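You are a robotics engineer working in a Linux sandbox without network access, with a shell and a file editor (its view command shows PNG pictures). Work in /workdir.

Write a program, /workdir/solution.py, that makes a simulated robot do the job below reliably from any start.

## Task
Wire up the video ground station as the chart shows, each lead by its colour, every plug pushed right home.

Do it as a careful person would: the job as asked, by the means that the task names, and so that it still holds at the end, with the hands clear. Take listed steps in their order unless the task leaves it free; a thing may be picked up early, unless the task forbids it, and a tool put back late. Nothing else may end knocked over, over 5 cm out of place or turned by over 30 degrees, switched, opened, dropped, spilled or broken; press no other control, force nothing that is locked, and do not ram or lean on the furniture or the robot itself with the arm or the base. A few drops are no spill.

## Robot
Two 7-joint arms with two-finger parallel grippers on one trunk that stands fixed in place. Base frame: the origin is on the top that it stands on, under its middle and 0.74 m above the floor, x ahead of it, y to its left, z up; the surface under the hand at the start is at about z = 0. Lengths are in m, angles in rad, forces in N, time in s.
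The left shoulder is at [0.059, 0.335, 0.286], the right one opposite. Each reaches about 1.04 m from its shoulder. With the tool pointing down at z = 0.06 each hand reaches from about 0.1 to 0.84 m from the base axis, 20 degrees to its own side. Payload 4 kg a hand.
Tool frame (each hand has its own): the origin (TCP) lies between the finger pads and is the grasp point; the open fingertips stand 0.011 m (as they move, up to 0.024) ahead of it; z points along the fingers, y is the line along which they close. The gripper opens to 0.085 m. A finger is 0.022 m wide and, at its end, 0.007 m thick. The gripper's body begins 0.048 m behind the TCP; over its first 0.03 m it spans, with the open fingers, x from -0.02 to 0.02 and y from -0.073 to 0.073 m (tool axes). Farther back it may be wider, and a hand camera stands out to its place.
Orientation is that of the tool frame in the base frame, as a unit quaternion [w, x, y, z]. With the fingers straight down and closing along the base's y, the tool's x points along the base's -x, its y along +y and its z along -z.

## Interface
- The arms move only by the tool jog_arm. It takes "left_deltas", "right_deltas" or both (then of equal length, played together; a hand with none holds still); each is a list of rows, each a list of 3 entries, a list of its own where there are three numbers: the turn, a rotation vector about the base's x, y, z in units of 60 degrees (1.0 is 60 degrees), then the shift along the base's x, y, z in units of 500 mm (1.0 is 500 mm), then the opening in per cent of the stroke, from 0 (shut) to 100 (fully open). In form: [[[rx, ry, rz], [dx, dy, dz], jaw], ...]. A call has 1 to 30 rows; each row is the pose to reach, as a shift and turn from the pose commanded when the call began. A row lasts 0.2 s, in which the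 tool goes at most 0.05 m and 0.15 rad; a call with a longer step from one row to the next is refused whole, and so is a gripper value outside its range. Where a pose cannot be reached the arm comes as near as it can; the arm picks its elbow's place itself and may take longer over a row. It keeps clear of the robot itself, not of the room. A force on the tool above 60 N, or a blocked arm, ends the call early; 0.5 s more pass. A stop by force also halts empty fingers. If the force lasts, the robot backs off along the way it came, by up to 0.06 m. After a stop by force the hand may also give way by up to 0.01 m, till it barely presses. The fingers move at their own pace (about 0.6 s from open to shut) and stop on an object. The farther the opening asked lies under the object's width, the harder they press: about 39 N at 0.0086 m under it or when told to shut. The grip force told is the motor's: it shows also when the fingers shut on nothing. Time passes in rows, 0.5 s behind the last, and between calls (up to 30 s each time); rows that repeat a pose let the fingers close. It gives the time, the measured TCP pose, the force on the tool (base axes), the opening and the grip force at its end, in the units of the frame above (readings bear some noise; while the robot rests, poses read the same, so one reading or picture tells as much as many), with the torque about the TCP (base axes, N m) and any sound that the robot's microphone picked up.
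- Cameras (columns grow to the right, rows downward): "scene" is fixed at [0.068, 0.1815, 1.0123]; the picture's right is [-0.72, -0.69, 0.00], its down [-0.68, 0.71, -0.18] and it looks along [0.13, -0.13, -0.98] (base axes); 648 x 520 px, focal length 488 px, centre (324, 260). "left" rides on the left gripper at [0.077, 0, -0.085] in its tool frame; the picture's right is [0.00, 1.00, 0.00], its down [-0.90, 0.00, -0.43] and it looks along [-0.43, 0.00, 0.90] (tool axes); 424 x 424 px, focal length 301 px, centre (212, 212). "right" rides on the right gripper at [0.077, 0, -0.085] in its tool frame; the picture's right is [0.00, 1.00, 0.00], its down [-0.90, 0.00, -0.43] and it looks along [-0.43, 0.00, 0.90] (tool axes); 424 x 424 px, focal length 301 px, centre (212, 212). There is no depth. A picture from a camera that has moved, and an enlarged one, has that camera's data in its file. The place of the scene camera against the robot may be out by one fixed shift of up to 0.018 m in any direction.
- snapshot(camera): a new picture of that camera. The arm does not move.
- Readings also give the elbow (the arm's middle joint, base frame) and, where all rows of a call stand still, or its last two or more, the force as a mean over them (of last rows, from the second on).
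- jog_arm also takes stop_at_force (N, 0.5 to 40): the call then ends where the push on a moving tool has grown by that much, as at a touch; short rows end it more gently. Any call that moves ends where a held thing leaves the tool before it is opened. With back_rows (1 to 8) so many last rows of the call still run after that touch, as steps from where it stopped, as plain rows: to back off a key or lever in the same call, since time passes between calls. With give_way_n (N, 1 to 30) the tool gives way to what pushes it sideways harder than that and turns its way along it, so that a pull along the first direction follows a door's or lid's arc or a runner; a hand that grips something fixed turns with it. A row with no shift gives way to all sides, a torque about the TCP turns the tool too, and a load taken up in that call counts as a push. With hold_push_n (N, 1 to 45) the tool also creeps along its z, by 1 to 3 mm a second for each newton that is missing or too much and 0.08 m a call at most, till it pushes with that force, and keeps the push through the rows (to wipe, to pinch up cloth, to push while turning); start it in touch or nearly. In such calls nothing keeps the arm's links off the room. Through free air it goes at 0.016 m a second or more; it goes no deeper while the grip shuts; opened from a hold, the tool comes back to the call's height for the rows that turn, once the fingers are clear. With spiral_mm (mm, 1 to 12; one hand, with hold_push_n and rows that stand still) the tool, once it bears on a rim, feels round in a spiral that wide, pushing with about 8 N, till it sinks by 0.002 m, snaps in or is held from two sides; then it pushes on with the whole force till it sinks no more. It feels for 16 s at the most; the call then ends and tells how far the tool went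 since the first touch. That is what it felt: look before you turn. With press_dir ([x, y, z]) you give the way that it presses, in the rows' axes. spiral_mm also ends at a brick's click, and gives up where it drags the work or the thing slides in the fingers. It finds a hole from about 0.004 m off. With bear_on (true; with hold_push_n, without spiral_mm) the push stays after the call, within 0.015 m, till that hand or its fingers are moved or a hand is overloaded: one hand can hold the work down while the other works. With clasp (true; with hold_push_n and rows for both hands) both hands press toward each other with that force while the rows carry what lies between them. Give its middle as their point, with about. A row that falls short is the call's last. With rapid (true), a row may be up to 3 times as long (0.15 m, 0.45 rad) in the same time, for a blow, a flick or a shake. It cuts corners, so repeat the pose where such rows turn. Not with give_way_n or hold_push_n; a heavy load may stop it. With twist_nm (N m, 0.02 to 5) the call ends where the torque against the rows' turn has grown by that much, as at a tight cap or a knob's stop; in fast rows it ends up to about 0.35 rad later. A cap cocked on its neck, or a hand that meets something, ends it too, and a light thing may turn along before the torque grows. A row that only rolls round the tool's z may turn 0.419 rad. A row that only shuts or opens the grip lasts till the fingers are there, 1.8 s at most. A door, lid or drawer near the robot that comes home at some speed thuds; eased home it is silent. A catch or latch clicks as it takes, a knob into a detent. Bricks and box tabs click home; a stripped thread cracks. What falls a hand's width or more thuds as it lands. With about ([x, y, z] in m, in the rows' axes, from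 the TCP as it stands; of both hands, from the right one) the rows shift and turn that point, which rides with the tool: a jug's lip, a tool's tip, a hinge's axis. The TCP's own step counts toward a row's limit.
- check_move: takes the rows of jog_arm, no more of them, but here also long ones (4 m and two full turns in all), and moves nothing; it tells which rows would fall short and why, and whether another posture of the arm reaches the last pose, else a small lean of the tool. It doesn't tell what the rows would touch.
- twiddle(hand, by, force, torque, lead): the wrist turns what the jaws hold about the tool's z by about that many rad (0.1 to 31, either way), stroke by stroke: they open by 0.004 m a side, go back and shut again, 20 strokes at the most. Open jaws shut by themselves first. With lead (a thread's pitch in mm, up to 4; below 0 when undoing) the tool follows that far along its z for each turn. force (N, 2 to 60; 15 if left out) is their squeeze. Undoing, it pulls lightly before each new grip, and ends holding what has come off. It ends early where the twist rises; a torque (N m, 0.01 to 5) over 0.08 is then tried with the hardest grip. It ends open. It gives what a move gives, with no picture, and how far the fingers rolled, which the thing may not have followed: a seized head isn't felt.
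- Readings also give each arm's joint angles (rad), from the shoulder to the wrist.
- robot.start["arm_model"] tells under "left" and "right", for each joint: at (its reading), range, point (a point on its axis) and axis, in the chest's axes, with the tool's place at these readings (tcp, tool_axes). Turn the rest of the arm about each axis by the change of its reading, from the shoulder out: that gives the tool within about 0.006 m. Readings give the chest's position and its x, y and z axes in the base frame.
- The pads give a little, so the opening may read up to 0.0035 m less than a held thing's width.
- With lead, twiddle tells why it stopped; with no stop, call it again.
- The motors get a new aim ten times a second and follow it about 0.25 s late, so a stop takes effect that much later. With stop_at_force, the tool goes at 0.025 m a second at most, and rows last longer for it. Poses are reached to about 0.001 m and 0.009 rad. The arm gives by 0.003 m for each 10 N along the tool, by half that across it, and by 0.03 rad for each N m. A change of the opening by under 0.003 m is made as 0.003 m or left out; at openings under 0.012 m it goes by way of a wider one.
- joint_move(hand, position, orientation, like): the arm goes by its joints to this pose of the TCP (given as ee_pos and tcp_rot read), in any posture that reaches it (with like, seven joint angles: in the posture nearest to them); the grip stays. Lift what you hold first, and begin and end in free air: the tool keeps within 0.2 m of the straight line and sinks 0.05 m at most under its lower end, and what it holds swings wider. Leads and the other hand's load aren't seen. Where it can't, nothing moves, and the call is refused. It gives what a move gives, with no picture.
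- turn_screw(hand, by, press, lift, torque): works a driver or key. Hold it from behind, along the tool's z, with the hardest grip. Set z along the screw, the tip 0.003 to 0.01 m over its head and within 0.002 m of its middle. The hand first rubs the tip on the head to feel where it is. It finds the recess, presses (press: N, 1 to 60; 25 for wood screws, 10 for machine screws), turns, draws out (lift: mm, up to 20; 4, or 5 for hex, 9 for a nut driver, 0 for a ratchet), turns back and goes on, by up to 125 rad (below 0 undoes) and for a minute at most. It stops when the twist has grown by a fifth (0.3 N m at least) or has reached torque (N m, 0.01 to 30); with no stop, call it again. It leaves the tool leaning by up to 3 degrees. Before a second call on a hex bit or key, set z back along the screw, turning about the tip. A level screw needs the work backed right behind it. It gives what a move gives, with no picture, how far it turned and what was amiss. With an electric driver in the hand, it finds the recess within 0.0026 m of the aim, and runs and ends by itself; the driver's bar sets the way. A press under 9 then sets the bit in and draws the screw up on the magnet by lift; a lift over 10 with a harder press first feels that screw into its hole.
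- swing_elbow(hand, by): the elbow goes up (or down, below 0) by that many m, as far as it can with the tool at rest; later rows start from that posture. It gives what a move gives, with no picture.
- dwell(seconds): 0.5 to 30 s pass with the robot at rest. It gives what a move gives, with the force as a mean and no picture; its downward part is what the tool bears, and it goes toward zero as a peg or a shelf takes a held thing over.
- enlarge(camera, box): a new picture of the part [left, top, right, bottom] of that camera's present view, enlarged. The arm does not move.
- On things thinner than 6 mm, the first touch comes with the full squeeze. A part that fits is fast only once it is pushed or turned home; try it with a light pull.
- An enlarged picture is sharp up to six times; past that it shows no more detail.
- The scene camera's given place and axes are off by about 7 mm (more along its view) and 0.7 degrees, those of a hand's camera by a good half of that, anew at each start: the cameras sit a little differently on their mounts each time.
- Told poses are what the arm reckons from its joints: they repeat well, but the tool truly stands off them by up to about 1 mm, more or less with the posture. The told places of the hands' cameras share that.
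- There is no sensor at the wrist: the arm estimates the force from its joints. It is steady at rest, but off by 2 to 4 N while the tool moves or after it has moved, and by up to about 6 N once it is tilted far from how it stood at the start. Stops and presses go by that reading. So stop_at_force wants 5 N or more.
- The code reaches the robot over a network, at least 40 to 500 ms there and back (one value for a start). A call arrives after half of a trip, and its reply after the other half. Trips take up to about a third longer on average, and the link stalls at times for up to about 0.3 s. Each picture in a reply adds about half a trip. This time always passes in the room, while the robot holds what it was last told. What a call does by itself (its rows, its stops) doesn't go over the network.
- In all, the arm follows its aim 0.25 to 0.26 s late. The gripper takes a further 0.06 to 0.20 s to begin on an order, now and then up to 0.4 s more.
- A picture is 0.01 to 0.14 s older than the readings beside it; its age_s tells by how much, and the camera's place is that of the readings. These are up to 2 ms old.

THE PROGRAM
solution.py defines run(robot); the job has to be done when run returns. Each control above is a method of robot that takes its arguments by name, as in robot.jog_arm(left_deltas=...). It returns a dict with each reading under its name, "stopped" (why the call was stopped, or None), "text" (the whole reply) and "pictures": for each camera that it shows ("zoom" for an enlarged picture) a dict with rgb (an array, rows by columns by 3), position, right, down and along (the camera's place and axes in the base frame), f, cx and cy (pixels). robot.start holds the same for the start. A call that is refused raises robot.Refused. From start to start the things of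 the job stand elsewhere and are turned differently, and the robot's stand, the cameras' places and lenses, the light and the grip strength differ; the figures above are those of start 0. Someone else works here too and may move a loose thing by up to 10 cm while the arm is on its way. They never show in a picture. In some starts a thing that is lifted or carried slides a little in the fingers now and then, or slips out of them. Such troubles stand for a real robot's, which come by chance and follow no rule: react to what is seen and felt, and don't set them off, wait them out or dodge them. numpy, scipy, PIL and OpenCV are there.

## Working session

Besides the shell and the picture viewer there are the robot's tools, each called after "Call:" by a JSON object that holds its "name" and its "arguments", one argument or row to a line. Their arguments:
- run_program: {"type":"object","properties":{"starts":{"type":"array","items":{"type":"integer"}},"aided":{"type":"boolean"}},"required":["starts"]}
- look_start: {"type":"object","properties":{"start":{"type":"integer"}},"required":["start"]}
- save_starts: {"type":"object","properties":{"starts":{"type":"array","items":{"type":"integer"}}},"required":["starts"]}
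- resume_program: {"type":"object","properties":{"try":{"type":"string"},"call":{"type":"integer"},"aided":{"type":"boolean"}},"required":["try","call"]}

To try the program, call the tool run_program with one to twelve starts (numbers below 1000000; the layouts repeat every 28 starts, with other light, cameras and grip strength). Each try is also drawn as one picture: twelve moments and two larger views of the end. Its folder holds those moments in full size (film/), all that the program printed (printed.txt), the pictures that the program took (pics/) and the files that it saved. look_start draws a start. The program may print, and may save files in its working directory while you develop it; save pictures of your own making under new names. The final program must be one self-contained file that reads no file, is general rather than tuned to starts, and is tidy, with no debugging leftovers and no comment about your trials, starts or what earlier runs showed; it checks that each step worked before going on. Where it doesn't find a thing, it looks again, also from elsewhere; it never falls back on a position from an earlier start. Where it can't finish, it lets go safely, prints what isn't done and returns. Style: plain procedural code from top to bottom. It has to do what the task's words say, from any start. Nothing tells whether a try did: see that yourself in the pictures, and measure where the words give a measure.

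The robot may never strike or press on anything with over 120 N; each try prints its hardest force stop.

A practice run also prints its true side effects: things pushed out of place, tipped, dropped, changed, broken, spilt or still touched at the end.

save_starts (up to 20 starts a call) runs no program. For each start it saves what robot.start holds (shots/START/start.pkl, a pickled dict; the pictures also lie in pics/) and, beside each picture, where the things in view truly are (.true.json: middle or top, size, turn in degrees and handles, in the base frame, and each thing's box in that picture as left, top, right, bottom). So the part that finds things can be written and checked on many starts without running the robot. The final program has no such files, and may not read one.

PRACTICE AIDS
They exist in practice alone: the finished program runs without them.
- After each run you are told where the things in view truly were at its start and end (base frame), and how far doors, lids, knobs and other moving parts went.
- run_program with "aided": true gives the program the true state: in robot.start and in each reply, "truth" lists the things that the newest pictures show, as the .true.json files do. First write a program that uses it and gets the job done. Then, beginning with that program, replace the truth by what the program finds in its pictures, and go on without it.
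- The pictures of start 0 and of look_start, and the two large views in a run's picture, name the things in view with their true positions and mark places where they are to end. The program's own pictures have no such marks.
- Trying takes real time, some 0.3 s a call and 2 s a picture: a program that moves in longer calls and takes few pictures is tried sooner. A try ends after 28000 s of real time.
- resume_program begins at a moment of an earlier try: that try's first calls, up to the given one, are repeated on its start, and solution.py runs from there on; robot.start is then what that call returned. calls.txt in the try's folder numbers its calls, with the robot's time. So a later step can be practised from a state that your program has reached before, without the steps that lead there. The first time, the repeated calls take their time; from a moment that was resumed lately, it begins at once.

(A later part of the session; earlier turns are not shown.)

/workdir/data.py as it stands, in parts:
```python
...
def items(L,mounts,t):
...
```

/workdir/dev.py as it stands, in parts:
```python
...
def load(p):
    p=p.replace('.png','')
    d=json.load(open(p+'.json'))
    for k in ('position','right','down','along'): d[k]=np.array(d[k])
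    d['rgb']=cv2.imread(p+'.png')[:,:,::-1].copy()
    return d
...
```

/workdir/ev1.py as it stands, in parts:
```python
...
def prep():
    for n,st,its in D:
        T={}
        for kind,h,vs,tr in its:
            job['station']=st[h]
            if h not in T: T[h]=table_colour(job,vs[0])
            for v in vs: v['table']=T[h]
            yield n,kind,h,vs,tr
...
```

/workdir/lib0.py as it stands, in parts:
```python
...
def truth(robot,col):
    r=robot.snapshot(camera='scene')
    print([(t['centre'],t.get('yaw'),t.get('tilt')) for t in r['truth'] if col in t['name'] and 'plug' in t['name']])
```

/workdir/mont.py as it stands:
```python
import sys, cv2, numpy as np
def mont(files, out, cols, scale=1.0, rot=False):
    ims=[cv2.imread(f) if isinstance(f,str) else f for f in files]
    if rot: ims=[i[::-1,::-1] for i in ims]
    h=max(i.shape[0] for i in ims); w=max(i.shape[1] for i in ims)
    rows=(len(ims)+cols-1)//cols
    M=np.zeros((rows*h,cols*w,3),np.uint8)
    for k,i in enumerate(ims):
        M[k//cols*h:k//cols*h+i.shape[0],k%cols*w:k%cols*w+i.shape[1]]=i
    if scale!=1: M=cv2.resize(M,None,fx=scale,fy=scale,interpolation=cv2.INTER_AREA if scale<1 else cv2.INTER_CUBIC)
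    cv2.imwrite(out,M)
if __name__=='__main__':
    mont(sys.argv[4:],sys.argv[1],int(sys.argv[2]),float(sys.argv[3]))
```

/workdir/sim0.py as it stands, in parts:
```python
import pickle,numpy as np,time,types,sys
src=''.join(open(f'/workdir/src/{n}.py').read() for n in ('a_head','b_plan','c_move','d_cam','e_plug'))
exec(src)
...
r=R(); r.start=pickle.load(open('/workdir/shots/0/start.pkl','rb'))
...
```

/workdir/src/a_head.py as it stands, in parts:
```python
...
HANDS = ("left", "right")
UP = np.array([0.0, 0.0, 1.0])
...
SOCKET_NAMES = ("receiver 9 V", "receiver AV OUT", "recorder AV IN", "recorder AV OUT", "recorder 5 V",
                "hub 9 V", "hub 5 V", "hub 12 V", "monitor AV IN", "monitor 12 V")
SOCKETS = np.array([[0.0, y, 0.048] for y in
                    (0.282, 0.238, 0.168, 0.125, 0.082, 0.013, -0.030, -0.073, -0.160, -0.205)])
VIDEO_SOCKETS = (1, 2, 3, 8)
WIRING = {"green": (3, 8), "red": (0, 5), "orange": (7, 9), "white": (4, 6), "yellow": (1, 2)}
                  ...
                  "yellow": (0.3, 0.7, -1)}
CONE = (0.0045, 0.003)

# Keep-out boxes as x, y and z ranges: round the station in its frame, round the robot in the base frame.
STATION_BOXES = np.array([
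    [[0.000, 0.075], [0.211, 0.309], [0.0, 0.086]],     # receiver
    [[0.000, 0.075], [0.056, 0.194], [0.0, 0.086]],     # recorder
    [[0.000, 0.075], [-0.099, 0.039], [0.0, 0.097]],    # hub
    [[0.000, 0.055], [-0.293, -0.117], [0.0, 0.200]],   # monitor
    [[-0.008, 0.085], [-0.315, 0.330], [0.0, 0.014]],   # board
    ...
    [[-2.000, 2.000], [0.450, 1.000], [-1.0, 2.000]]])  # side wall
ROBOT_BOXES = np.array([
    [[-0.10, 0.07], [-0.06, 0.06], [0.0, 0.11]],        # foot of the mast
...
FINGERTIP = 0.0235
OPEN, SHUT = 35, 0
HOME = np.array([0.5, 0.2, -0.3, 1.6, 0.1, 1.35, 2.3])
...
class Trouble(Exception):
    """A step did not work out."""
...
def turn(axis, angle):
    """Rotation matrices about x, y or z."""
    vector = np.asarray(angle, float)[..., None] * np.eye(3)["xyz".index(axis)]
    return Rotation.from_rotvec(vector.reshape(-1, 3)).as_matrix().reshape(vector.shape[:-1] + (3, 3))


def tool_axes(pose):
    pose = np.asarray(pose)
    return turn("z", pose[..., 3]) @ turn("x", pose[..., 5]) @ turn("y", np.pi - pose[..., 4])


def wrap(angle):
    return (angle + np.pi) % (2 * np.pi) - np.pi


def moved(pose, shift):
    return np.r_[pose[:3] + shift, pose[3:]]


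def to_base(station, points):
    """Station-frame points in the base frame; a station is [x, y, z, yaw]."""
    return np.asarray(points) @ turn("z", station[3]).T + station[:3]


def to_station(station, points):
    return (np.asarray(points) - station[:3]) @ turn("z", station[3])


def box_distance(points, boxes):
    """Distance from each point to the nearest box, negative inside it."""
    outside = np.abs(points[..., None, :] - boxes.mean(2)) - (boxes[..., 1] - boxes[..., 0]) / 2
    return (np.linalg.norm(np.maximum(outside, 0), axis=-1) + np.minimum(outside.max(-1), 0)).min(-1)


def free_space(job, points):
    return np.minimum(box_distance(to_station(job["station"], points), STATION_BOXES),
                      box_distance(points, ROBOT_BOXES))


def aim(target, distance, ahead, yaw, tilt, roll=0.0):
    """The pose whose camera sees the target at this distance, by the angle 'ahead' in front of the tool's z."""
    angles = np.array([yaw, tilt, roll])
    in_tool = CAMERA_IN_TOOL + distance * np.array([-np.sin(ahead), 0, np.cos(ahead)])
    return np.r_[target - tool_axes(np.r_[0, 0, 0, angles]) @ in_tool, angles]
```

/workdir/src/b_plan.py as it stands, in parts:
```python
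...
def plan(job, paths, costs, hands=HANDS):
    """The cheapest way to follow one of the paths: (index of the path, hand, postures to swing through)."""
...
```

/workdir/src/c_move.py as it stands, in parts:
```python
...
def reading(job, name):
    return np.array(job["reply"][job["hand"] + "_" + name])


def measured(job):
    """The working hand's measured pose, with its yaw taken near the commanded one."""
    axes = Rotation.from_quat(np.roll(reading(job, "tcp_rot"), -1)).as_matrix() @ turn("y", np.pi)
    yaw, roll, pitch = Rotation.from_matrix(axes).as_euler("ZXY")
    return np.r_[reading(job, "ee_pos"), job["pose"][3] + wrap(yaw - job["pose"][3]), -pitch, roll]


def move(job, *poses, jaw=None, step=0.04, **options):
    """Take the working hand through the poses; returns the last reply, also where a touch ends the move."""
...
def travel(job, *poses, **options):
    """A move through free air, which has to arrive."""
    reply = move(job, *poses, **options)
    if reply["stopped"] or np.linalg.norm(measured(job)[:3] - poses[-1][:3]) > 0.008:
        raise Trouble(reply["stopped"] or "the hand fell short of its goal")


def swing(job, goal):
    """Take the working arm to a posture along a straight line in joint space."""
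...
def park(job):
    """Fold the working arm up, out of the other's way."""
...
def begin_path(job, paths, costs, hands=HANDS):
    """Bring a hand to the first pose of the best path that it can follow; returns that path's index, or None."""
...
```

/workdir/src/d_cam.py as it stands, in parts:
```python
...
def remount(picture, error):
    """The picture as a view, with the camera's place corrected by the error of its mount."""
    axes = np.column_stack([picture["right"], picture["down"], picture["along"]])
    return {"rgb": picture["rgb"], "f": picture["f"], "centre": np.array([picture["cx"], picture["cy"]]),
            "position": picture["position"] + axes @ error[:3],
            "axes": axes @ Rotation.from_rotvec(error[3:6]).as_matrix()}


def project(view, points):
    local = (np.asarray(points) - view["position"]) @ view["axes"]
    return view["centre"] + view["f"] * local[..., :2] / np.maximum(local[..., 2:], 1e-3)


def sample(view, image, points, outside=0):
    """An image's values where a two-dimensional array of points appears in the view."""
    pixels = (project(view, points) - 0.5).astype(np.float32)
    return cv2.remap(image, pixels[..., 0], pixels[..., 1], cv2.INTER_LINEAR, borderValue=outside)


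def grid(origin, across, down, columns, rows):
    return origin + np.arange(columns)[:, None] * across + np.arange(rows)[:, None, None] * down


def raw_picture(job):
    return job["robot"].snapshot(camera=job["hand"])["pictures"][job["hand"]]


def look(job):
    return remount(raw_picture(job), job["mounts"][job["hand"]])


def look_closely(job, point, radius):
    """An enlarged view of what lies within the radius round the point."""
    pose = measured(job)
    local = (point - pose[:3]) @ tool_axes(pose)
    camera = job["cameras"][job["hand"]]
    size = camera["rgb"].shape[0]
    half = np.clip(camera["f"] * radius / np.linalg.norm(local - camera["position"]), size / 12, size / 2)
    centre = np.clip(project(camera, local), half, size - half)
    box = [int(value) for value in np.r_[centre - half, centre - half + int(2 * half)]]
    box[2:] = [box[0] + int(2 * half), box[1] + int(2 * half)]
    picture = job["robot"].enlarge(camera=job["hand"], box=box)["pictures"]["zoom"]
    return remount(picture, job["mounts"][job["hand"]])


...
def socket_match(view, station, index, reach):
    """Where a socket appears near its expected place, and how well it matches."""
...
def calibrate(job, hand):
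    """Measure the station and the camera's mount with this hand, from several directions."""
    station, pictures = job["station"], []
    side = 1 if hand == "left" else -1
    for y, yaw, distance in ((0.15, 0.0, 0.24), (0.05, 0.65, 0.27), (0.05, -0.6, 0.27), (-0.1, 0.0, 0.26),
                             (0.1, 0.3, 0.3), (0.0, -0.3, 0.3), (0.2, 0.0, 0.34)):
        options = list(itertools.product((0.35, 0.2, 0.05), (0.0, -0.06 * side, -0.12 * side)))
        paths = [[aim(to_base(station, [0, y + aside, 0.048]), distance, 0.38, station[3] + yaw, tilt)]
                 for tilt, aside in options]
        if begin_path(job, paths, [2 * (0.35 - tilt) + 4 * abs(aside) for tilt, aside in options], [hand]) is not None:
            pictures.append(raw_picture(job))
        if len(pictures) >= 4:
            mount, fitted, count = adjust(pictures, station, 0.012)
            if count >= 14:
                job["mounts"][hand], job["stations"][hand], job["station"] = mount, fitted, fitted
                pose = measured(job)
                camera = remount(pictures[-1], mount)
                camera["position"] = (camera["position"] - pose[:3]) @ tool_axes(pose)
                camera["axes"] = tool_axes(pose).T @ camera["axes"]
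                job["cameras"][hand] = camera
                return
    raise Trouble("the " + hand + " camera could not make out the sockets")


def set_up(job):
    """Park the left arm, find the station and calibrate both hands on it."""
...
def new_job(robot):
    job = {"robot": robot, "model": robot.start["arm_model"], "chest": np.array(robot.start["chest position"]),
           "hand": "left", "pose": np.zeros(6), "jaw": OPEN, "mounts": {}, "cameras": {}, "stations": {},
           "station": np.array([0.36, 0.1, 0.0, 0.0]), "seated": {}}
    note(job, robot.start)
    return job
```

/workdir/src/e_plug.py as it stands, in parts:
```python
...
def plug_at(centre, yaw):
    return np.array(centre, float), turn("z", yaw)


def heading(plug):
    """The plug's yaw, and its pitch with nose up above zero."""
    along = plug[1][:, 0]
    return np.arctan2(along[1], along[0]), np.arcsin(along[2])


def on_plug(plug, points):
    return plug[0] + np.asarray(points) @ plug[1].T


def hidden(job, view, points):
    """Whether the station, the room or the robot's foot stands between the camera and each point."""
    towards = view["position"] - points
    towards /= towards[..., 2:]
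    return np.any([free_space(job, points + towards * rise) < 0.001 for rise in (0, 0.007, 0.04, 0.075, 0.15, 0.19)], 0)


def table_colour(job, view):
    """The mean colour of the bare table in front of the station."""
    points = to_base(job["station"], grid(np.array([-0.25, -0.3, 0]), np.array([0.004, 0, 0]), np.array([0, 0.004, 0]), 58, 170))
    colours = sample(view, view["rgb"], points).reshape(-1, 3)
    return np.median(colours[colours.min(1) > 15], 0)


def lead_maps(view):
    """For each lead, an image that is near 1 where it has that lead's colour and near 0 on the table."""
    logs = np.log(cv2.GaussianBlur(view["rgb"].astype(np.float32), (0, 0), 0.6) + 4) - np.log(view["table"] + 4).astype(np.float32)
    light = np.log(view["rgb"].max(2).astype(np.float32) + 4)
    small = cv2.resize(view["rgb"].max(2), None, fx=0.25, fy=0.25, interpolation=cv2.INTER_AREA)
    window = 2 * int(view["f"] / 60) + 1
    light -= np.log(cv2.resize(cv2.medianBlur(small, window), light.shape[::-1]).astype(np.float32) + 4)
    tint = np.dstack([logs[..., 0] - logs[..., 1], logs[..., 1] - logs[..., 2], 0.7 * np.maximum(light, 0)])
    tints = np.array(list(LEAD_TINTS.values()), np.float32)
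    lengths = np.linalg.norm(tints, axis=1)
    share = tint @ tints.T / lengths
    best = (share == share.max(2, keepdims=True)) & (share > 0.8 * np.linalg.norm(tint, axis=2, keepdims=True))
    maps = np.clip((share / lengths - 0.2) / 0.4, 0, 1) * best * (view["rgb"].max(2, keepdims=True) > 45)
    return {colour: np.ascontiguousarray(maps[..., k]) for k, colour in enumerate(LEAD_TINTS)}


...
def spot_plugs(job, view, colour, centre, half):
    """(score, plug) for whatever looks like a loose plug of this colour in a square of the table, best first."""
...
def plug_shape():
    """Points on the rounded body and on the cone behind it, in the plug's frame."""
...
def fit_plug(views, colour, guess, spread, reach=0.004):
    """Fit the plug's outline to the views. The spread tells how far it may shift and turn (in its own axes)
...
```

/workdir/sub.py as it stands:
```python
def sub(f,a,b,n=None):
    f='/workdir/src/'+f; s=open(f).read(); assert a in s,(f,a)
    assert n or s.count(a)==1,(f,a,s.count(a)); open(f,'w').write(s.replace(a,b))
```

View /workdir/v/a.png

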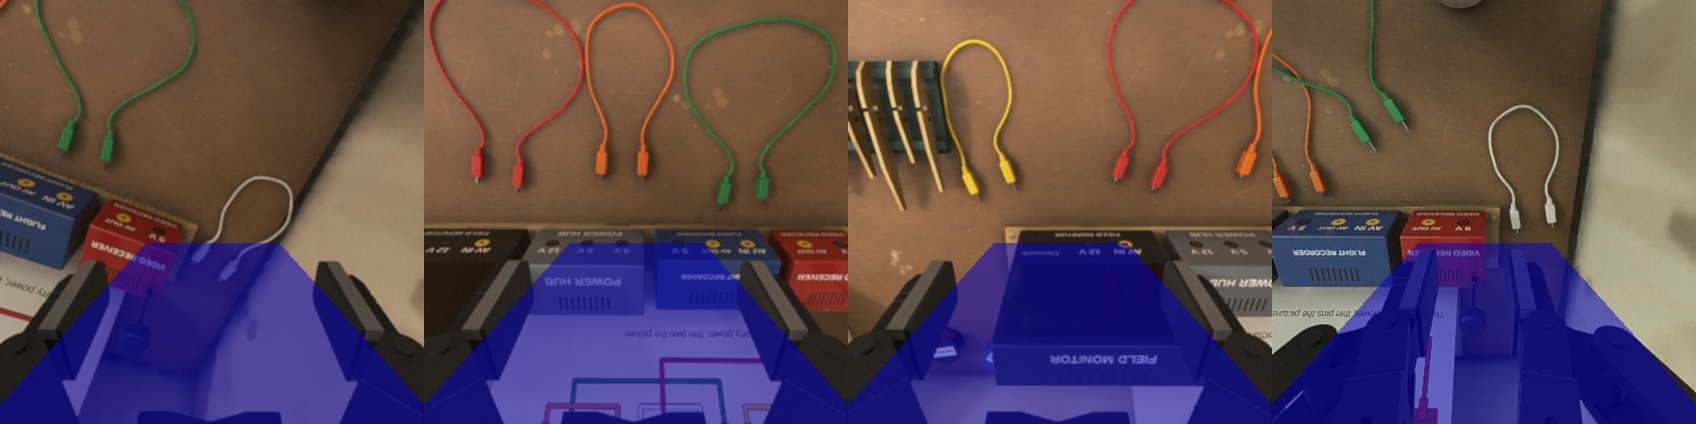

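```bash
cd /workdir; python - <<'E'
from sub import sub
sub('a_head.py','''def free_space(job, points):
    return np.minimum(box_distance(to_station(job["station"], points), STATION_BOXES),
                      box_distance(points, ROBOT_BOXES))
''','''def free_space(job, points):
    """Distance from each point to the station with its seated plugs, the room and the robot's stand."""
    boxes = np.concatenate([STATION_BOXES, SOCKETS[list(job["seated"]), :, None] + SEATED_BOX])
    return np.minimum(box_distance(to_station(job["station"], points), boxes), box_distance(points, ROBOT_BOXES))
''')
sub('a_head.py','''ROBOT_BOXES = np''','''SEATED_BOX = np.array([[-0.042, 0.0], [-0.006, 0.006], [-0.006, 0.006]])
ROBOT_BOXES = np''')
sub('d_cam.py','''def look(job):
    return remount(raw_picture(job), job["mounts"][job["hand"]])
''','''def as_view(job, picture):
    return dict(remount(picture, job["mounts"][job["hand"]]), table=job["cameras"][job["hand"]]["table"])


def look(job):
    return as_view(job, raw_picture(job))
''')
sub('d_cam.py','''    picture = job["robot"].enlarge(camera=job["hand"], box=box)["pictures"]["zoom"]
    return remount(picture, job["mounts"][job["hand"]])
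''','''    return as_view(job, job["robot"].enlarge(camera=job["hand"], box=box)["pictures"]["zoom"])


def table_colour(job, views):
    """The usual colour of the table in front of the station."""
    points = grid(np.array([-0.25, -0.3, 0]), np.array([0.004, 0, 0]), np.array([0, 0.004, 0]), 58, 170)
    colours = np.vstack([sample(view, view["rgb"], to_base(job["station"], points)).reshape(-1, 3) for view in views])
    return np.median(colours[colours.min(1) > 15], 0)
''')
sub('d_cam.py','''                job["cameras"][hand] = camera
''','''                camera["table"] = table_colour(job, [remount(picture, mount) for picture in pictures])
                job["cameras"][hand] = camera
''')
s=open('src/e_plug.py').read()
i=s.index('def table_colour'); j=s.index('def lead_maps'); s=s[:i]+s[j:]
open('src/e_plug.py','w').write(s)
sub('e_plug.py','''    """Whether the station, the room or the robot's foot stands between the camera and each point."""
    towards = view["position"] - points
    towards /= towards[..., 2:]
    return np.any([free_space(job, points + towards * rise) < 0.001 for rise in (0, 0.007, 0.04, 0.075, 0.15, 0.19)], 0)
''','''    """Whether the fingers, the station, the room or the robot's foot stand between the camera and each point."""
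    right, down = np.moveaxis(project(view, points) - view["centre"], -1, 0) / view["f"]
    towards = view["position"] - points
    towards /= towards[..., 2:]
    blocked = [free_space(job, points + towards * rise) < 0.001 for rise in (0, 0.007, 0.04, 0.075, 0.15, 0.19)]
    return np.any(blocked, 0) | (down > 0.11) & (np.abs(right) < 0.1 + 0.75 * down)
''')
sub('ev1.py','table_colour(job,vs[0])','table_colour(job,vs[:1])')
E
cat > src/f_find.py <<'E'
# ---------------------------------------------------------------- finding plugs

def survey(job, x, y):
    """A view from high above this place in front of the station, or None where no hand gets there."""
    options = list(itertools.product((0.0, 0.4, -0.4), (0.0, -0.2), (0.0, 0.2, -0.2)))
    paths = [[aim(to_base(job["station"], [x, y, 0]), 0.39, 0.13, *angles)] for angles in options]
    if begin_path(job, paths, np.abs(options) @ [0.4, 1, 1]) is None:
        return None
    return look(job)


def search(job, colour, wanted):
    """Look round until so many loose plugs of this colour are plainly seen.
    Gives (score, plug, view) for all likely ones, the best first."""
    found = []
    for x, y in SURVEY_PLACES:
        view = survey(job, x, y)
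        if view is None:
            continue
        if (x, y) == SURVEY_PLACES[0]:
            job["overview"] = view
        found += [(score, plug, view) for score, plug in spot_plugs(job, view, colour, view["position"] + [0.06, 0, 0], 0.27)]
        found.sort(key=lambda entry: -entry[0])
        found = [entry for k, entry in enumerate(found)
                 if all(np.linalg.norm(entry[1][0] - other[1][0]) > 0.012 for other in found[:k])]
        dbg(job, 'search', colour, (x, y), [(round(s, 2), to_station(job['station'], p[0])[:2], round(heading(p)[0], 2)) for s, p, _ in found])
        if sum(score > 0.78 for score, _, _ in found) >= wanted:
            break
    return found


def measure(job, colour, rough):
    """Look at a plug closely from three sides. Gives the plug (None if it isn't made out) and the views."""
    options = list(itertools.product((0.0, 0.4, -0.4), (0.0, -0.2, -0.4, 0.2), (0.0, 0.25, -0.25, 0.5, -0.5)))
    paths = [[moved(aim(rough[0], 0.33, 0.17, *angles), turn("z", angles[0]) @ offset)
              for offset in ([0.04, 0.09, 0], [-0.07, 0, 0], [0.04, -0.09, 0])] for angles in options]
    index = begin_path(job, paths, np.abs(options) @ [0.4, 1, 1])
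    if index is None:
        return None, []
    views = [look_closely(job, rough[0], 0.05)]
    for pose in paths[index][1:]:
        travel(job, pose)
        views.append(look_closely(job, rough[0], 0.05))
    guesses = [plug for _, plug in spot_plugs(job, views[1], colour, rough[0], 0.05)[:2]] + [rough]
    best, best_share = None, 0.0
    for guess, flip, rise in itertools.product(guesses, (0, np.pi), (0, 0.008)):
        guess = plug_at(guess[0] + rise * UP, heading(guess)[0] + flip)
        plug, shares = fit_plug(views, colour, guess, [0.01, 0.01, 0.006, 0.15, 0.15, 0.3])
        share = np.mean(shares) - np.linalg.norm(plug[0] - rough[0]) * 3
        if share > best_share:
            best, best_share = plug, share
    dbg(job, 'measure', colour, job['hand'], round(best_share, 2), best and (best[0], np.degrees(heading(best))), truth=best)
    return (best if best_share > 0.55 else None), views


def clutter_maps(views, plug):
    """For each view, where the plug is in it, and where each lead is."""
    maps = []
    for view in views:
        mask = np.zeros(view["rgb"].shape[:2], np.uint8)
        for part in plug_shape():
            cv2.fillConvexPoly(mask, cv2.convexHull(project(view, on_plug(plug, part)).astype(np.int32)), 1)
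        mask = cv2.dilate(mask, np.ones((9, 9), np.uint8))
        maps.append((view, mask, [(image > 0.5).astype(np.uint8) | mask for image in lead_maps(view).values()]))
    return maps


def clutter(maps, pose):
    """How much of the room that the fingers sweep at this pose is taken up by leads, in all views alike."""
    x, y, z = np.meshgrid(np.arange(-0.011, 0.012, 0.002), np.r_[-0.018:-0.007:0.002, 0.008:0.019:0.002],
                          FINGERTIP - np.arange(0.0005, 0.022, 0.002))
    points = pose[:3] + np.stack([x, y, z], -1).reshape(len(x), -1, 3) @ tool_axes(pose).T
    leads = np.all([[sample(view, image, points) for image in images] for view, _, images in maps], 0).any(0)
    own = np.all([sample(view, mask, points) for view, mask, _ in maps], 0)
    return int((leads & ~own).sum())


def trace_cable(view, colour, plug):
    """Follow the cable from a plug's tail; gives (point, direction, length so far) along it."""
    image = cv2.GaussianBlur(lead_maps(view)[colour], (0, 0), 1.0)
    point, yaw = np.r_[on_plug(plug, [-0.022, 0, 0])[:2], 0.002], heading(plug)[0] + np.pi
    found, gap = [], 0
    for k in range(1, 45):
        yaws = yaw + np.linspace(-0.5, 0.5, 21)
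        ways = np.column_stack([np.cos(yaws), np.sin(yaws), 0 * yaws])
        scores = sample(view, image, point + ways[:, None] * np.arange(0.003, 0.0125, 0.001)[:, None]).mean(1)
        best = (scores - 0.15 * np.abs(yaws - yaw)).argmax()
        point, yaw = point + 0.005 * ways[best], yaws[best]
        gap = 0 if scores[best] > 0.25 else gap + 1
        if gap > 3:
            break
        if not gap:
            found.append((point, yaw, 0.022 + 0.005 * k))
    return found


def free_place(job, colour, index):
    """A clear place on the table (in the station frame) from which the plug is easily taken to this socket."""
    places = grid(np.array([-0.22, -0.22, 0.002]), np.array([0.003, 0, 0]), np.array([0, 0.003, 0]), 55, 175)
    view = job["overview"]
    taken = sample(view, np.max(list(lead_maps(view).values()), 0), to_base(job["station"], places), 1) > 0.4
    room = 0.003 * cv2.distanceTransform((~taken).astype(np.uint8), cv2.DIST_L2, 3)
    seated = [SOCKETS[k, 1] for k in WIRING[colour] if k in job["seated"]]
    wish = np.array([-0.14, np.clip(np.mean([SOCKETS[index, 1]] + seated), -0.12, 0.2)])
    merit = np.minimum(room, 0.032) - np.abs(places[..., :2] - wish) @ [0.2, 0.1]
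    merit[(places[..., 0] > -0.1) | (places[..., 0] < -0.18) | (np.abs(places[..., 1] - wish[1]) > 0.11)] = -1
    return places[np.unravel_index(merit.argmax(), merit.shape)] * [1, 1, 0]


E
cat > src/g_act.py <<'E'
# ---------------------------------------------------------------- handling plugs
# A hold is (the plug's centre in the tool frame, the tool's tilt against the plug).

def pinch_pose(point, yaw, tilt, clearance):
    """The pose with the fingertips at the point, but their lowest corner no nearer to the table than the clearance."""
    angles = np.array([yaw, tilt, 0.0])
    tip = np.r_[point[:2], max(point[2], clearance + 0.011 * abs(np.sin(tilt)))]
    return np.r_[tip - FINGERTIP * tool_axes(np.r_[0, 0, 0, angles])[:, 2], angles]


def grip_pose(plug, tilt, along, rise, flip=0.0):
    """The pose that takes the plug by its sides, with the fingertips so far along it and above its underside."""
    yaw, pitch = heading(plug)
    tip = on_plug(plug, [along, 0, 0]) + (rise - 0.006 + 0.011 * abs(np.sin(tilt))) * UP
    return pinch_pose(tip, yaw + flip, tilt + pitch * np.cos(flip), 0.0012)


def hold_of(plug, pose):
    return (plug[0] - pose[:3]) @ tool_axes(pose), pose[4] - heading(plug)[1]


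def held_plug(hold, pose):
    axes = tool_axes(pose)
    return pose[:3] + axes @ hold[0], axes @ turn("y", hold[1] - np.pi)


def holding(job, hold, centre, yaw):
    """The pose that holds the plug level, with its centre and yaw given in the station frame."""
    angles = np.array([job["station"][3] + yaw, hold[1], 0.0])
    return np.r_[to_base(job["station"], centre) - tool_axes(np.r_[0, 0, 0, angles]) @ hold[0], angles]


def backed(pose, distance):
    return moved(pose, -distance * tool_axes(pose)[:, 2])


def raised(job, pose, inward):
    """A pose from which the arm can swing: above this one, and by the share 'inward' nearer to the table's middle."""
    place = to_station(job["station"], pose[:3])
    middle = np.array([-0.13, 0.03, 0.0])
    place = place + inward * (middle - place) * [1, 0.4, 0]
    return np.r_[to_base(job["station"], np.r_[place[:2], 0.15]), pose[3:]]


def plugging_path(job, plug, grip, index, turns, lane, inward):
    """From above the plug, by the grip and the lane in front of the station, into the socket and away."""
    hold = hold_of(plug, grip)
    grip = np.r_[grip[:3], job["station"][3] + wrap(grip[3] - job["station"][3]) + 2 * np.pi * turns, grip[4:]]
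    x, y, _ = to_station(job["station"], plug[0])
    socket = SOCKETS[index]
    via = holding(job, hold, [max(min(x, lane), -0.17), y + 0.35 * (socket[1] - y), 0.07], 0.6 * (grip[3] - job["station"][3]))
    front = holding(job, hold, [lane, socket[1], 0.07], 0.0)
    near, home = (holding(job, hold, socket + [depth, 0, 0], 0.0) for depth in (-0.044, -0.014))
    hover, away = backed(grip, 0.045), backed(home, 0.04)
    return [raised(job, hover, inward), hover, grip, hover, via, front, near, home, away, raised(job, away, 0.8)]


def take(job, colour, plug, make_grip, hover):
    """From above, look once more, close the fingers on the plug and check them. Gives the plug and the grip."""
    travel(job, hover, jaw=NARROW)
    view = look_closely(job, plug[0], 0.035)
    seen, (share,) = fit_plug([view], colour, plug, [0.005, 0.005, 0.0002, 0.03, 0.003, 0.1])
    dbg(job, 'hover', round(share, 2), 1000 * (seen[0] - plug[0]) @ plug[1], np.degrees(np.subtract(heading(seen), heading(plug))), truth=seen)
    if share < 0.5:
        raise Trouble("the plug is no longer where it was")
    grip = make_grip(seen)
    grip[3] = hover[3] + wrap(grip[3] - hover[3])
    travel(job, backed(grip, 0.025))
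    move(job, grip, step=0.008, stop_at_force=15)
    dbg(job, 'down', 1000 * (measured(job) - grip), reading(job, 'wrist_force'))
    if np.linalg.norm(measured(job)[:3] - grip[:3]) > 0.003:
        raise Trouble("the fingers met something on the way down")
    move(job, grip, jaw=SHUT)
    dbg(job, 'shut', reading(job, 'width'), 1000 * (measured(job) - grip), reading(job, 'wrist_force'))
    return seen, grip


def gripping(job):
    """Whether the fingers hold a plug's body and nothing else."""
    return 0.0100 < reading(job, "width") < 0.0132


def carry(job, *poses):
    travel(job, *poses, step=0.02)


def line_up(job, colour, hold, index):
    """Look at the held plug and the socket together. Gives the hold and the socket as they are seen."""
    plug = held_plug(hold, measured(job))
    view = look_closely(job, on_plug(plug, [0.012, 0, 0]), 0.04)
    seen, (share,) = fit_plug([view], colour, plug, [0.002, 0.001, 0.001, 0.02, 0.02, 0.01], 0.003)
    pixel, score = socket_match(view, job["station"], index, 0.005)
    ray = view["axes"] @ np.r_[(pixel - view["centre"]) / view["f"], 1] @ turn("z", job["station"][3])
    eye = to_station(job["station"], view["position"])
    socket = eye - ray * eye[0] / ray[0]
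    dbg(job, 'line_up', round(share, 2), 1000 * (seen[0] - plug[0]) @ plug[1], np.degrees(np.subtract(heading(seen), heading(plug))), round(score, 2), 1000 * (socket - SOCKETS[index]), truth=plug)
    offset = (socket - SOCKETS[index]) * [0, 1, 0.4] if score > 0.55 else np.zeros(3)
    return hold, SOCKETS[index] + offset


def push_home(job, hold, index, socket):
    """Push the held plug into the socket, with its nose a little higher or lower where it jams."""
    pin = 0.014 if index in VIDEO_SOCKETS else 0.009
    for nod in (0.0, 0.04, -0.04, 0.08, -0.08):
        aimed = hold[0], hold[1] + nod + 0.008
        tip = socket - [0.014 + pin, 0, (0.014 + pin) * (nod + 0.008)]
        start, end = (holding(job, aimed, tip + [depth, 0, 0], 0.0) for depth in (-0.004, pin + 0.016))
        travel(job, start, step=0.01)
        reply = move(job, end, step=0.002, stop_at_force=30)
        gap = -to_station(job["station"], on_plug(held_plug(hold, measured(job)), [0.014, 0, 0]))[0]
        dbg(job, 'push', nod, round(1000 * gap, 1), reply.get('heard'), reading(job, 'wrist_force'), reading(job, 'width'))
        if "snap" in str(reply.get("heard")):
            return
        move(job, start, step=0.004)
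        job["pose"] = measured(job)
        if gap > pin - 0.002:
            break
    raise Trouble("the plug did not go in")


def let_go(job, hold, socket):
    """Take the push off a seated plug, open the fingers and draw them back."""
    pose = measured(job)
    move(job, moved(job["pose"], turn("z", job["station"][3]) @ [-0.003, 0, 0]))
    dbg(job, 'eased', 1000 * (measured(job) - pose), reading(job, 'wrist_force'))
    move(job, job["pose"], jaw=NARROW)
    dbg(job, 'opened', 1000 * (measured(job) - pose), reading(job, 'wrist_force'))
    job["pose"] = measured(job)
    move(job, backed(job["pose"], 0.04), step=0.015)


def plug_in(job, colour, plug, views, index):
    """Take the plug to the socket and push it home. False if no hand can do that from where the plug lies."""
    maps = clutter_maps(views, plug)
    ways, paths, costs = [], [], []
    yaw = wrap(heading(plug)[0] - job["station"][3])
    for tilt, (along, rise) in itertools.product((0.21, 0.44, 0.61), ((-0.004, 0.0012), (-0.004, 0.0042), (-0.009, 0.0012))):
        grip = grip_pose(plug, tilt, along, rise)
        crowd = clutter(maps, grip)
        dbg(job, 'clutter', tilt, along, rise, crowd) if crowd > 0 else None
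        if crowd > 25 or tilt > 0.5 and rise > 0.002:
            continue
        for turns, lane, inward in itertools.product({0, -np.sign(yaw) * (abs(yaw) > 1.8)}, (-0.13, -0.08), (0.2, 0.9)):
            ways.append((tilt, along, rise))
            paths.append(plugging_path(job, plug, grip, index, turns, lane, inward))
            costs.append(0.03 * crowd + 0.8 * abs(tilt - 0.25) + 80 * rise - 60 * along + 0.3 * abs(turns) + 2 * lane)
    choice = begin_path(job, paths, costs) if paths else None
    dbg(job, 'plug_in', colour, index, len(paths), choice is not None and (job['hand'], ways[choice], paths[choice][0][3]))
    if choice is None:
        return False
    path = paths[choice]
    job["retreat"] = [path[1], path[0]]
    plug, grip = take(job, colour, plug, lambda seen: grip_pose(seen, *ways[choice]), path[1])
    if not gripping(job):
        raise Trouble("the fingers did not close on the plug alone")
    hold = hold_of(plug, measured(job))
    hold[0][1] = 0.0
    job["hold"], job["retreat"] = hold, []
    carry(job, path[3], path[4], path[5], holding(job, hold, SOCKETS[index] + [-0.044, 0, 0], 0.0))
    hold, socket = line_up(job, colour, hold, index)
    push_home(job, hold, index, socket)
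    job["seated"][index], job["hold"] = colour, None
    let_go(job, hold, socket)
    travel(job, path[-1])
    return True


def shift_plug(job, colour, plug, views, place):
    """Pick the plug up in any way and lay it down at the place. False if no hand can get at it."""
    maps = clutter_maps(views, plug)
    ways, paths, costs = [], [], []
    for way in itertools.product((0.0, 0.3, -0.3, 0.6), (0.0, 0.012, -0.012), (0.0012, 0.0042), (0.0, np.pi)):
        grip = grip_pose(plug, *way)
        crowd = clutter(maps, grip)
        if crowd > 25:
            continue
        grip[3] = wrap(grip[3])
        offset = (plug[0] - grip[:3]) @ tool_axes(grip)
        yaw = wrap(heading(plug)[0] - job["station"][3])
        for share, inward in itertools.product((1.0, 0.5), (0.2, 0.9)):
            angles = np.array([grip[3] - share * yaw, way[0], 0.0])
            down = np.r_[to_base(job["station"], place + 0.008 * UP) - tool_axes(np.r_[0, 0, 0, angles]) @ offset, angles]
            hover, over = backed(grip, 0.045), backed(down, 0.05)
            ways.append(way)
            paths.append([raised(job, hover, inward), hover, grip, hover, over, down, over, raised(job, over, 0.2)])
            costs.append(0.03 * crowd + 0.5 * abs(way[0]) + 30 * abs(way[1]) + 50 * way[2] + 0.4 * abs(yaw) * (1 - share))
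    choice = begin_path(job, paths, costs) if paths else None
    dbg(job, 'shift', colour, place, len(paths), choice is not None and (job['hand'], ways[choice]))
    if choice is None:
        return False
    path = paths[choice]
    job["retreat"] = [path[1], path[0]]
    take(job, colour, plug, lambda seen: grip_pose(seen, *ways[choice]), path[1])
    job["retreat"] = []
    carry(job, *path[3:5])
    move(job, path[5], step=0.01, stop_at_force=12)
    move(job, job["pose"], jaw=NARROW)
    travel(job, *path[6:])
    return True


def drag_plug(job, colour, plug, view, place):
    """Pull the plug toward the place by its cable. False if no hand can get at that."""
    taken = np.max(list(lead_maps(view).values()), 0)
    target = to_base(job["station"], place)
    way = (target - plug[0]) * [1, 1, 0]
    way /= np.linalg.norm(way)
    paths, costs = [], []
    for point, yaw, length in trace_cable(view, colour, plug)[2:28:2]:
        sides = np.array([[x, y, 0] for x in np.arange(-0.012, 0.013, 0.002) for y in np.r_[-0.018:-0.006:0.002, 0.008:0.019:0.002]])
        crowd = sample(view, taken, (point + sides @ turn("z", yaw).T)[None]).sum()
        for flip, tilt, reach in itertools.product((0.0, np.pi), (0.0, 0.35, -0.35), (1.0, 0.4)):
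            grip = pinch_pose(point * [1, 1, 0], wrap(yaw + flip), tilt, 0.0003)
            spin = np.clip(wrap(np.arctan2(way[1], way[0]) - yaw), -0.8, 0.8)
            down = pinch_pose(target + way * length * reach, grip[3] + spin * (reach == 1), tilt, 0.006)
            hover, over = backed(grip, 0.045), backed(down, 0.04)
            paths.append([raised(job, hover, 0.6), hover, grip, hover, over, down, over, raised(job, over, 0.2)])
            costs.append(0.1 * crowd + 5 * length + abs(tilt) - 0.4 * reach)
    choice = begin_path(job, paths, costs) if paths else None
    dbg(job, 'drag', colour, place, len(paths), choice is not None and (job['hand'], paths[choice][2], costs[choice]))
    if choice is None:
        return False
    path = paths[choice]
    job["retreat"] = [path[1], path[0]]
    travel(job, path[1], backed(path[2], 0.02), jaw=NARROW)
    move(job, path[2], step=0.008, stop_at_force=15)
    move(job, job["pose"], jaw=SHUT)
    dbg(job, 'pinched', reading(job, 'width'), reading(job, 'wrist_force'))
    job["retreat"] = []
    carry(job, *path[3:6])
    move(job, job["pose"], jaw=NARROW)
    travel(job, *path[6:])
    return True


def recover(job):
    """After a mishap, lay down whatever is held and bring the hand up to where it can swing."""
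    job["pose"] = measured(job)
    if job["jaw"] == SHUT and not job["retreat"] and reading(job, "width") > 0.002:
        x, y, z = to_station(job["station"], job["pose"][:3])
        above = np.r_[to_base(job["station"], [min(x, -0.12), y, z]), job["pose"][3:]]
        move(job, above, step=0.015)
        down = pinch_pose((above[:3] + FINGERTIP * tool_axes(above)[:, 2]) * [1, 1, 0], above[3], above[4], 0.004)
        move(job, down, step=0.01, stop_at_force=12)
    if job["jaw"] == SHUT:
        move(job, job["pose"], jaw=NARROW)
    if job["pose"][2] < 0.14:
        hover = backed(job["pose"], 0.04)
        move(job, *(job["retreat"] or [hover, raised(job, hover, 0.6)]), step=0.02)
    job["retreat"] = []


# ---------------------------------------------------------------- the job

def empty_sockets(job, colour):
    return [index for index in WIRING[colour] if index not in job["seated"]]


def work_on(job, colour):
    """Plug in one end of this lead, or else bring that end to where it can be taken."""
    sockets = empty_sockets(job, colour)
    found = search(job, colour, len(sockets))
    if not found:
        raise Trouble("no loose " + colour + " plug was found")
    ends = [entry for entry in found[:len(sockets)] if entry[0] > 0.65] or found[:1]
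    places = [to_station(job["station"], plug[0])[1] for _, plug, _ in ends]
    leftward = SOCKETS[sockets, 1].mean() > np.mean(places)
    ends = [ends[k] for k in np.argsort(places)[::-1 if leftward else 1]]
    tried = []
    for (_, rough, view), index in zip(ends, sockets if leftward else sockets[::-1]):
        plug, views = measure(job, colour, rough)
        if plug and plug_in(job, colour, plug, views, index):
            return
        tried.append((plug, rough, view, views, index))
    for plug, _, _, views, index in tried:
        if plug and shift_plug(job, colour, plug, views, free_place(job, colour, index)):
            return
    for plug, rough, view, _, index in tried:
        if drag_plug(job, colour, plug or rough, view, free_place(job, colour, index)):
            return
    raise Trouble("no hand can get at the " + colour + " lead")


def run(robot):
    job = new_job(robot)
    set_up(job)
    for colour in list(WIRING) * 2:
        for _ in range(5):
            if not empty_sockets(job, colour):
                break
            try:
                work_on(job, colour)
            except (Trouble, robot.Refused) as trouble:
                dbg(job, 'TROUBLE', colour, trouble)
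                recover(job)
    survey(job, -0.1, 0.03)
    park(job)
    for colour in WIRING:
        for index in empty_sockets(job, colour):
            print("Not done: the", colour, "lead is not in the socket", SOCKET_NAMES[index])
E
cat > src/z_dev.py <<'E'


import pickle as _pk, time as _tm
np.set_printoptions(precision=3, suppress=True, linewidth=250, legacy='1.25')
_out = []
class _Log:
    def __init__(s, r):
        s.r, s.start, s.Refused, s.n, s.log, s.truth = r, r.start, r.Refused, 0, [], []
        s.keep('start', {}, r.start)
    def keep(s, name, kw, rep):
        rep = dict(rep)
        if rep.get('pictures'):
            s.truth = rep.get('truth') or []
            rep['pictures'] = {k: {a: (cv2.imencode('.png', b, [16, 1])[1] if a == 'rgb' else b) for a, b in p.items()} for k, p in rep['pictures'].items()}
        s.log.append((name, kw, rep))
    def __getattr__(s, name):
        def call(**kw):
            s.n += 1
            try: rep = getattr(s.r, name)(**kw)
            except s.r.Refused as e:
                s.log.append((name, kw, {'refused': str(e)})); _out.append('   REFUSED %d %s %s' % (s.n, name, e)); raise
            s.keep(name, kw, rep)
            if rep.get('heard') and 'snap' not in str(rep.get('heard')) or rep.get('stopped') and 'stop_at_force' not in kw:
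                _out.append('   # %d %s %s | %s' % (s.n, name, rep.get('heard'), (rep.get('stopped') or '')[:110]))
            return rep
        return call
_run = run
_jobs = []
def dbg(job, *a, truth=None):
    s = '[%d] ' % job['robot'].n + ' '.join(str(x) for x in a).replace('array', '')
    T = [t for t in job['robot'].truth if 'plug' in t['name']]
    if truth is not None and T:
        t = min(T, key=lambda t: np.linalg.norm(truth[0] - t['centre']))
        e = 1000 * ((truth[0] - t['centre']) @ truth[1] + [0.0025 * ('video' in t['name']), 0, 0])
        s += ' ERR %s yaw %.1f pitch %.1f (tilt %s)' % (e.round(1), np.degrees(wrap(heading(truth)[0] - np.radians(t.get('yaw', 0) + 90))), np.degrees(heading(truth)[1]), t.get('tilt'))
    _out.append(s)
    _jobs.append((job['robot'].n, a[0], {k: (dict(v) if isinstance(v, dict) else v) for k, v in job.items() if k in ('hand', 'seated', 'station', 'stations', 'mounts', 'pose', 'joints', 'hold')}, {h: c['table'] for h, c in job['cameras'].items()}, truth))
def run(robot):
    L = _Log(robot); t = _tm.time()
    try: _run(L)
    finally:
        print('real time', round(_tm.time() - t), 'calls', L.n, 'troubles', sum('TROUBLE' in s for s in _out))
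        _pk.dump(L.log, open('log.pkl', 'wb')); _pk.dump(_jobs, open('jobs.pkl', 'wb')); open('dbg.txt', 'w').write('\n'.join(_out) + '\n')
E
python - <<'E'
from sub import sub
sub('a_head.py','OPEN, SHUT = 35, 0','OPEN, NARROW, SHUT = 35, 28, 0')
sub('a_head.py','''CONE = (0.0045, 0.003)
''','''CONE = (0.0045, 0.003)
SURVEY_PLACES = ((-0.12, 0.03), (-0.09, 0.3), (-0.11, -0.24), (-0.01, 0.36), (-0.22, 0.2), (-0.22, -0.15))
''')
sub('d_cam.py','"seated": {}}','"seated": {}, "retreat": []}')
E
cat > build.sh <<'E'
cd /workdir/src; cat a_head.py b_plan.py c_move.py d_cam.py e_plug.py f_find.py g_act.py z_dev.py > ../solution.py; python -m pyflakes ../solution.py 2>/dev/null || python -m py_compile ../solution.py
E
sed -i "s/'d_cam','e_plug'))/'d_cam','e_plug','f_find','g_act'))+'\\\\ndef dbg(*a,**k): pass\\\\n'/" sim0.py; head -3 sim0.py; bash build.sh; python -c "import numpy; print(numpy.__version__)"
```

```text
import pickle,numpy as np,time,types,sys
src=''.join(open(f'/workdir/src/{n}.py').read() for n in ('a_head','b_plan','c_move','d_cam','e_plug','f_find','g_act'))+'\ndef dbg(*a,**k): pass\n'
exec(src)
2.3.5Traceback (most recent call last):
  File "<stdin>", line 50, in <module>
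  File "/workdir/sub.py", line 2, in sub
    f='/workdir/src/'+f; s=open(f).read(); assert a in s,(f,a)
                           ~~~~^^^
FileNotFoundError: [Errno 2] No such file or directory: '/workdir/src/ev1.py'
```

```bash
cd /workdir; sed -i 's/table_colour(job,vs\[0\])/table_colour(job,vs[:1])/' ev1.py; cat > reach.py <<'E'
from sim0 import *
import json,sim0
from multiprocessing import Pool
def layout(s):
    T={}
    for c in ('scene','left','right'):
        for t in json.load(open(f'shots/{s}/pics/000_{c}.true.json'))['things']: T[t['name'],tuple(t['centre'])]=t
    return list(T.values())
def tplug(t):
    yaw=np.radians(t['yaw']+90); p=plug_at(t['centre'],yaw)
    return on_plug(p,[-0.0025*('video' in t['name']),0,0]),p[1]
class Got(Exception): pass
def bp(job,paths,costs,hands=HANDS):
    f=plan(job,paths,costs,hands)
    if f is None: return None
    raise Got(f[1][0]+'%d'%round(np.degrees(paths[f[0]][2][4])))
sim0.begin_path=bp; sim0.clutter_maps=lambda *a:None; sim0.clutter=lambda *a:0
def one(s):
    r.start=pickle.load(open(f'shots/{s}/start.pkl','rb')); job=new_job(r); T=layout(s)
    ch=[t for t in T if 'chart' in t['name']]
    if not ch: return f'{s} nochart'
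    job['station']=np.array([ch[0]['centre'][0]-0.196,ch[0]['centre'][1]-0.06,0,0]); job['joints']={h:HOME for h in HANDS}
    out=f'{s:2d} {job["station"][:2].round(2)} '; t0=time.time()
    for col in ('white','green','orange','red','yellow'):
        P=sorted([tplug(t) for t in T if 'plug' in t['name'] and col in t['name']],key=lambda p:-p[0][1])
        for p,i in zip(P,WIRING[col]):
            try:
                plug_in(job,col,p,None,i)
                try: shift_plug(job,col,p,None,np.array([-0.14,0.05,0])); res='XXXX'
                except Got as g: res='S'+str(g)
            except Got as g: res=str(g)
            out+=res.ljust(6)
        out+='      '*(2-len(P))+'| '
    return out+'%.0fs'%(time.time()-t0)
if __name__=='__main__':
    with Pool(2) as P:
        for o in P.imap(one,range(28)): print(o,flush=True)
E
OMP_NUM_THREADS=1 timeout 570 python reach.py
```

```text
 0 [0.39 0.  ] Sl0   Sr0   | r12   Sr0   | l12   l25   | r12   l12   | Sl17  Sl17  | 9s
 1 [0.44 0.  ] r12   r12   | r12   Sl-17 | l25   l25   | r12   l12   | l12   l12   | 7s
 2 [0.39 0.02] XXXX  r25   | r12   Sr0   | r12   Sl0   | r12   l12   |             | 8s
 3 [0.44 0.05] XXXX  r25   | r12   r25   | r12   l25   | r25   l12   | r12   r12   | 4s
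 4 [0.39 0.  ] r12   r12   | r12   Sl-17 | l12   l25   | r12   l25   | r12   Sl0   | 8s
 5 [0.39 0.  ] r12   r12   | r12   Sl0   | l12   l25   | Sl0   l12   | Sl17  XXXX  | 8s
 6 [0.44 0.05] r12   r12   | r12   r25   | l12   Sl0   | r25   l12   | Sl0   Sl0   | 10s
 7 [0.39 0.03] Sl17  r12   | r12   Sl0   | l12   l25   | r12   l12   | Sl0   Sl0   | 8s
 8 [0.44 0.05] r12   r12   | r12   r25   | l12   l25   | Sl0   l12   | Sl0   l12   | 9s
 9 [0.39 0.05] Sl0   r12   | r12   Sr0   | r12   l25   | r12   l12   | r12   XXXX  | 7s
10 [0.39 0.  ] XXXX  XXXX  | r12   Sl0   | l12   l25   | r12   l12   | Sl0   XXXX  | 7s
11 [0.44 0.  ] r12   r25   | r12   l25   | l12   l25   | r12   l12   | r12   l12   | 5s
12 [0.44 0.05] Sl0   Sl0   | r12   r25   | l12   l25   | r25   l12   | r12   l12   | 5s
13 [ 0.39 -0.08] XXXX  XXXX  | r12   Sr0   | r12   Sr0   | r12   r12   | Sr-17 Sr-17 | 12s
14 [0.44 0.1 ] XXXX  Sl0   | r12   r25   | r12   r25   | Sr0   l12   | Sr0   Sr0   | 9s
15 [0.39 0.  ] XXXX  r12   | r12   l25   | l12   l25   | r12   l12   | Sl17  Sl0   | 6s
16 [ 0.44 -0.01] Sl0   r12   | r12   Sl0   | l12   l25   | r12   l12   | l12   l12   | 7s
17 [ 0.39 -0.01] XXXX  XXXX  | r12   Sl0   | r12   l25   | r12   l12   | Sl0   l12   | 6s
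18 [ 0.39 -0.04] XXXX  XXXX  | r12   Sl-17 | l12   l25   | r25   l12   | Sl0   Sl0   | 9s
19 [0.39 0.  ] XXXX  r25   | r12   Sr0   | l12   l25   | r12   l12   | Sl17  Sl0   | 9s
20 [0.39 0.  ] r12   r12   | r12   Sl0   | r12   Sl0   | r12   l12   | Sl0   Sl0   | 10s
21 [0.39 0.  ] r12   r12   | r12   Sl0   | l12   l25   | r12   l12   | Sl0   Sl0   | 9s
22 [0.39 0.11] XXXX  Sl-17 | r12   r25   | r12   r25   | Sl-17 r12   | r25   r12   | 5s
23 [0.44 0.05] r35   r12   | r12   r25   | l12   l25   | r25   l12   | r12   XXXX  | 4s
24 [0.39 0.  ] r25   r12   | r12   l25   | l12   l25   | r12   l12   | Sl0   Sl17  | 5s
25 [0.44 0.1 ] XXXX  XXXX  | r12   r25   | l12   r25   | Sr0   l12   | r25   r12   | 8s
26 [0.34 0.05] XXXX  XXXX  | r12   Sr0   | r12   l25   | r12   l12   | Sr0   XXXX  | 6s
27 [0.44 0.  ] Sl0   r12   | r12   Sl-17 | l12   l25   | r12   l12   | r12   l12   | 8s
```

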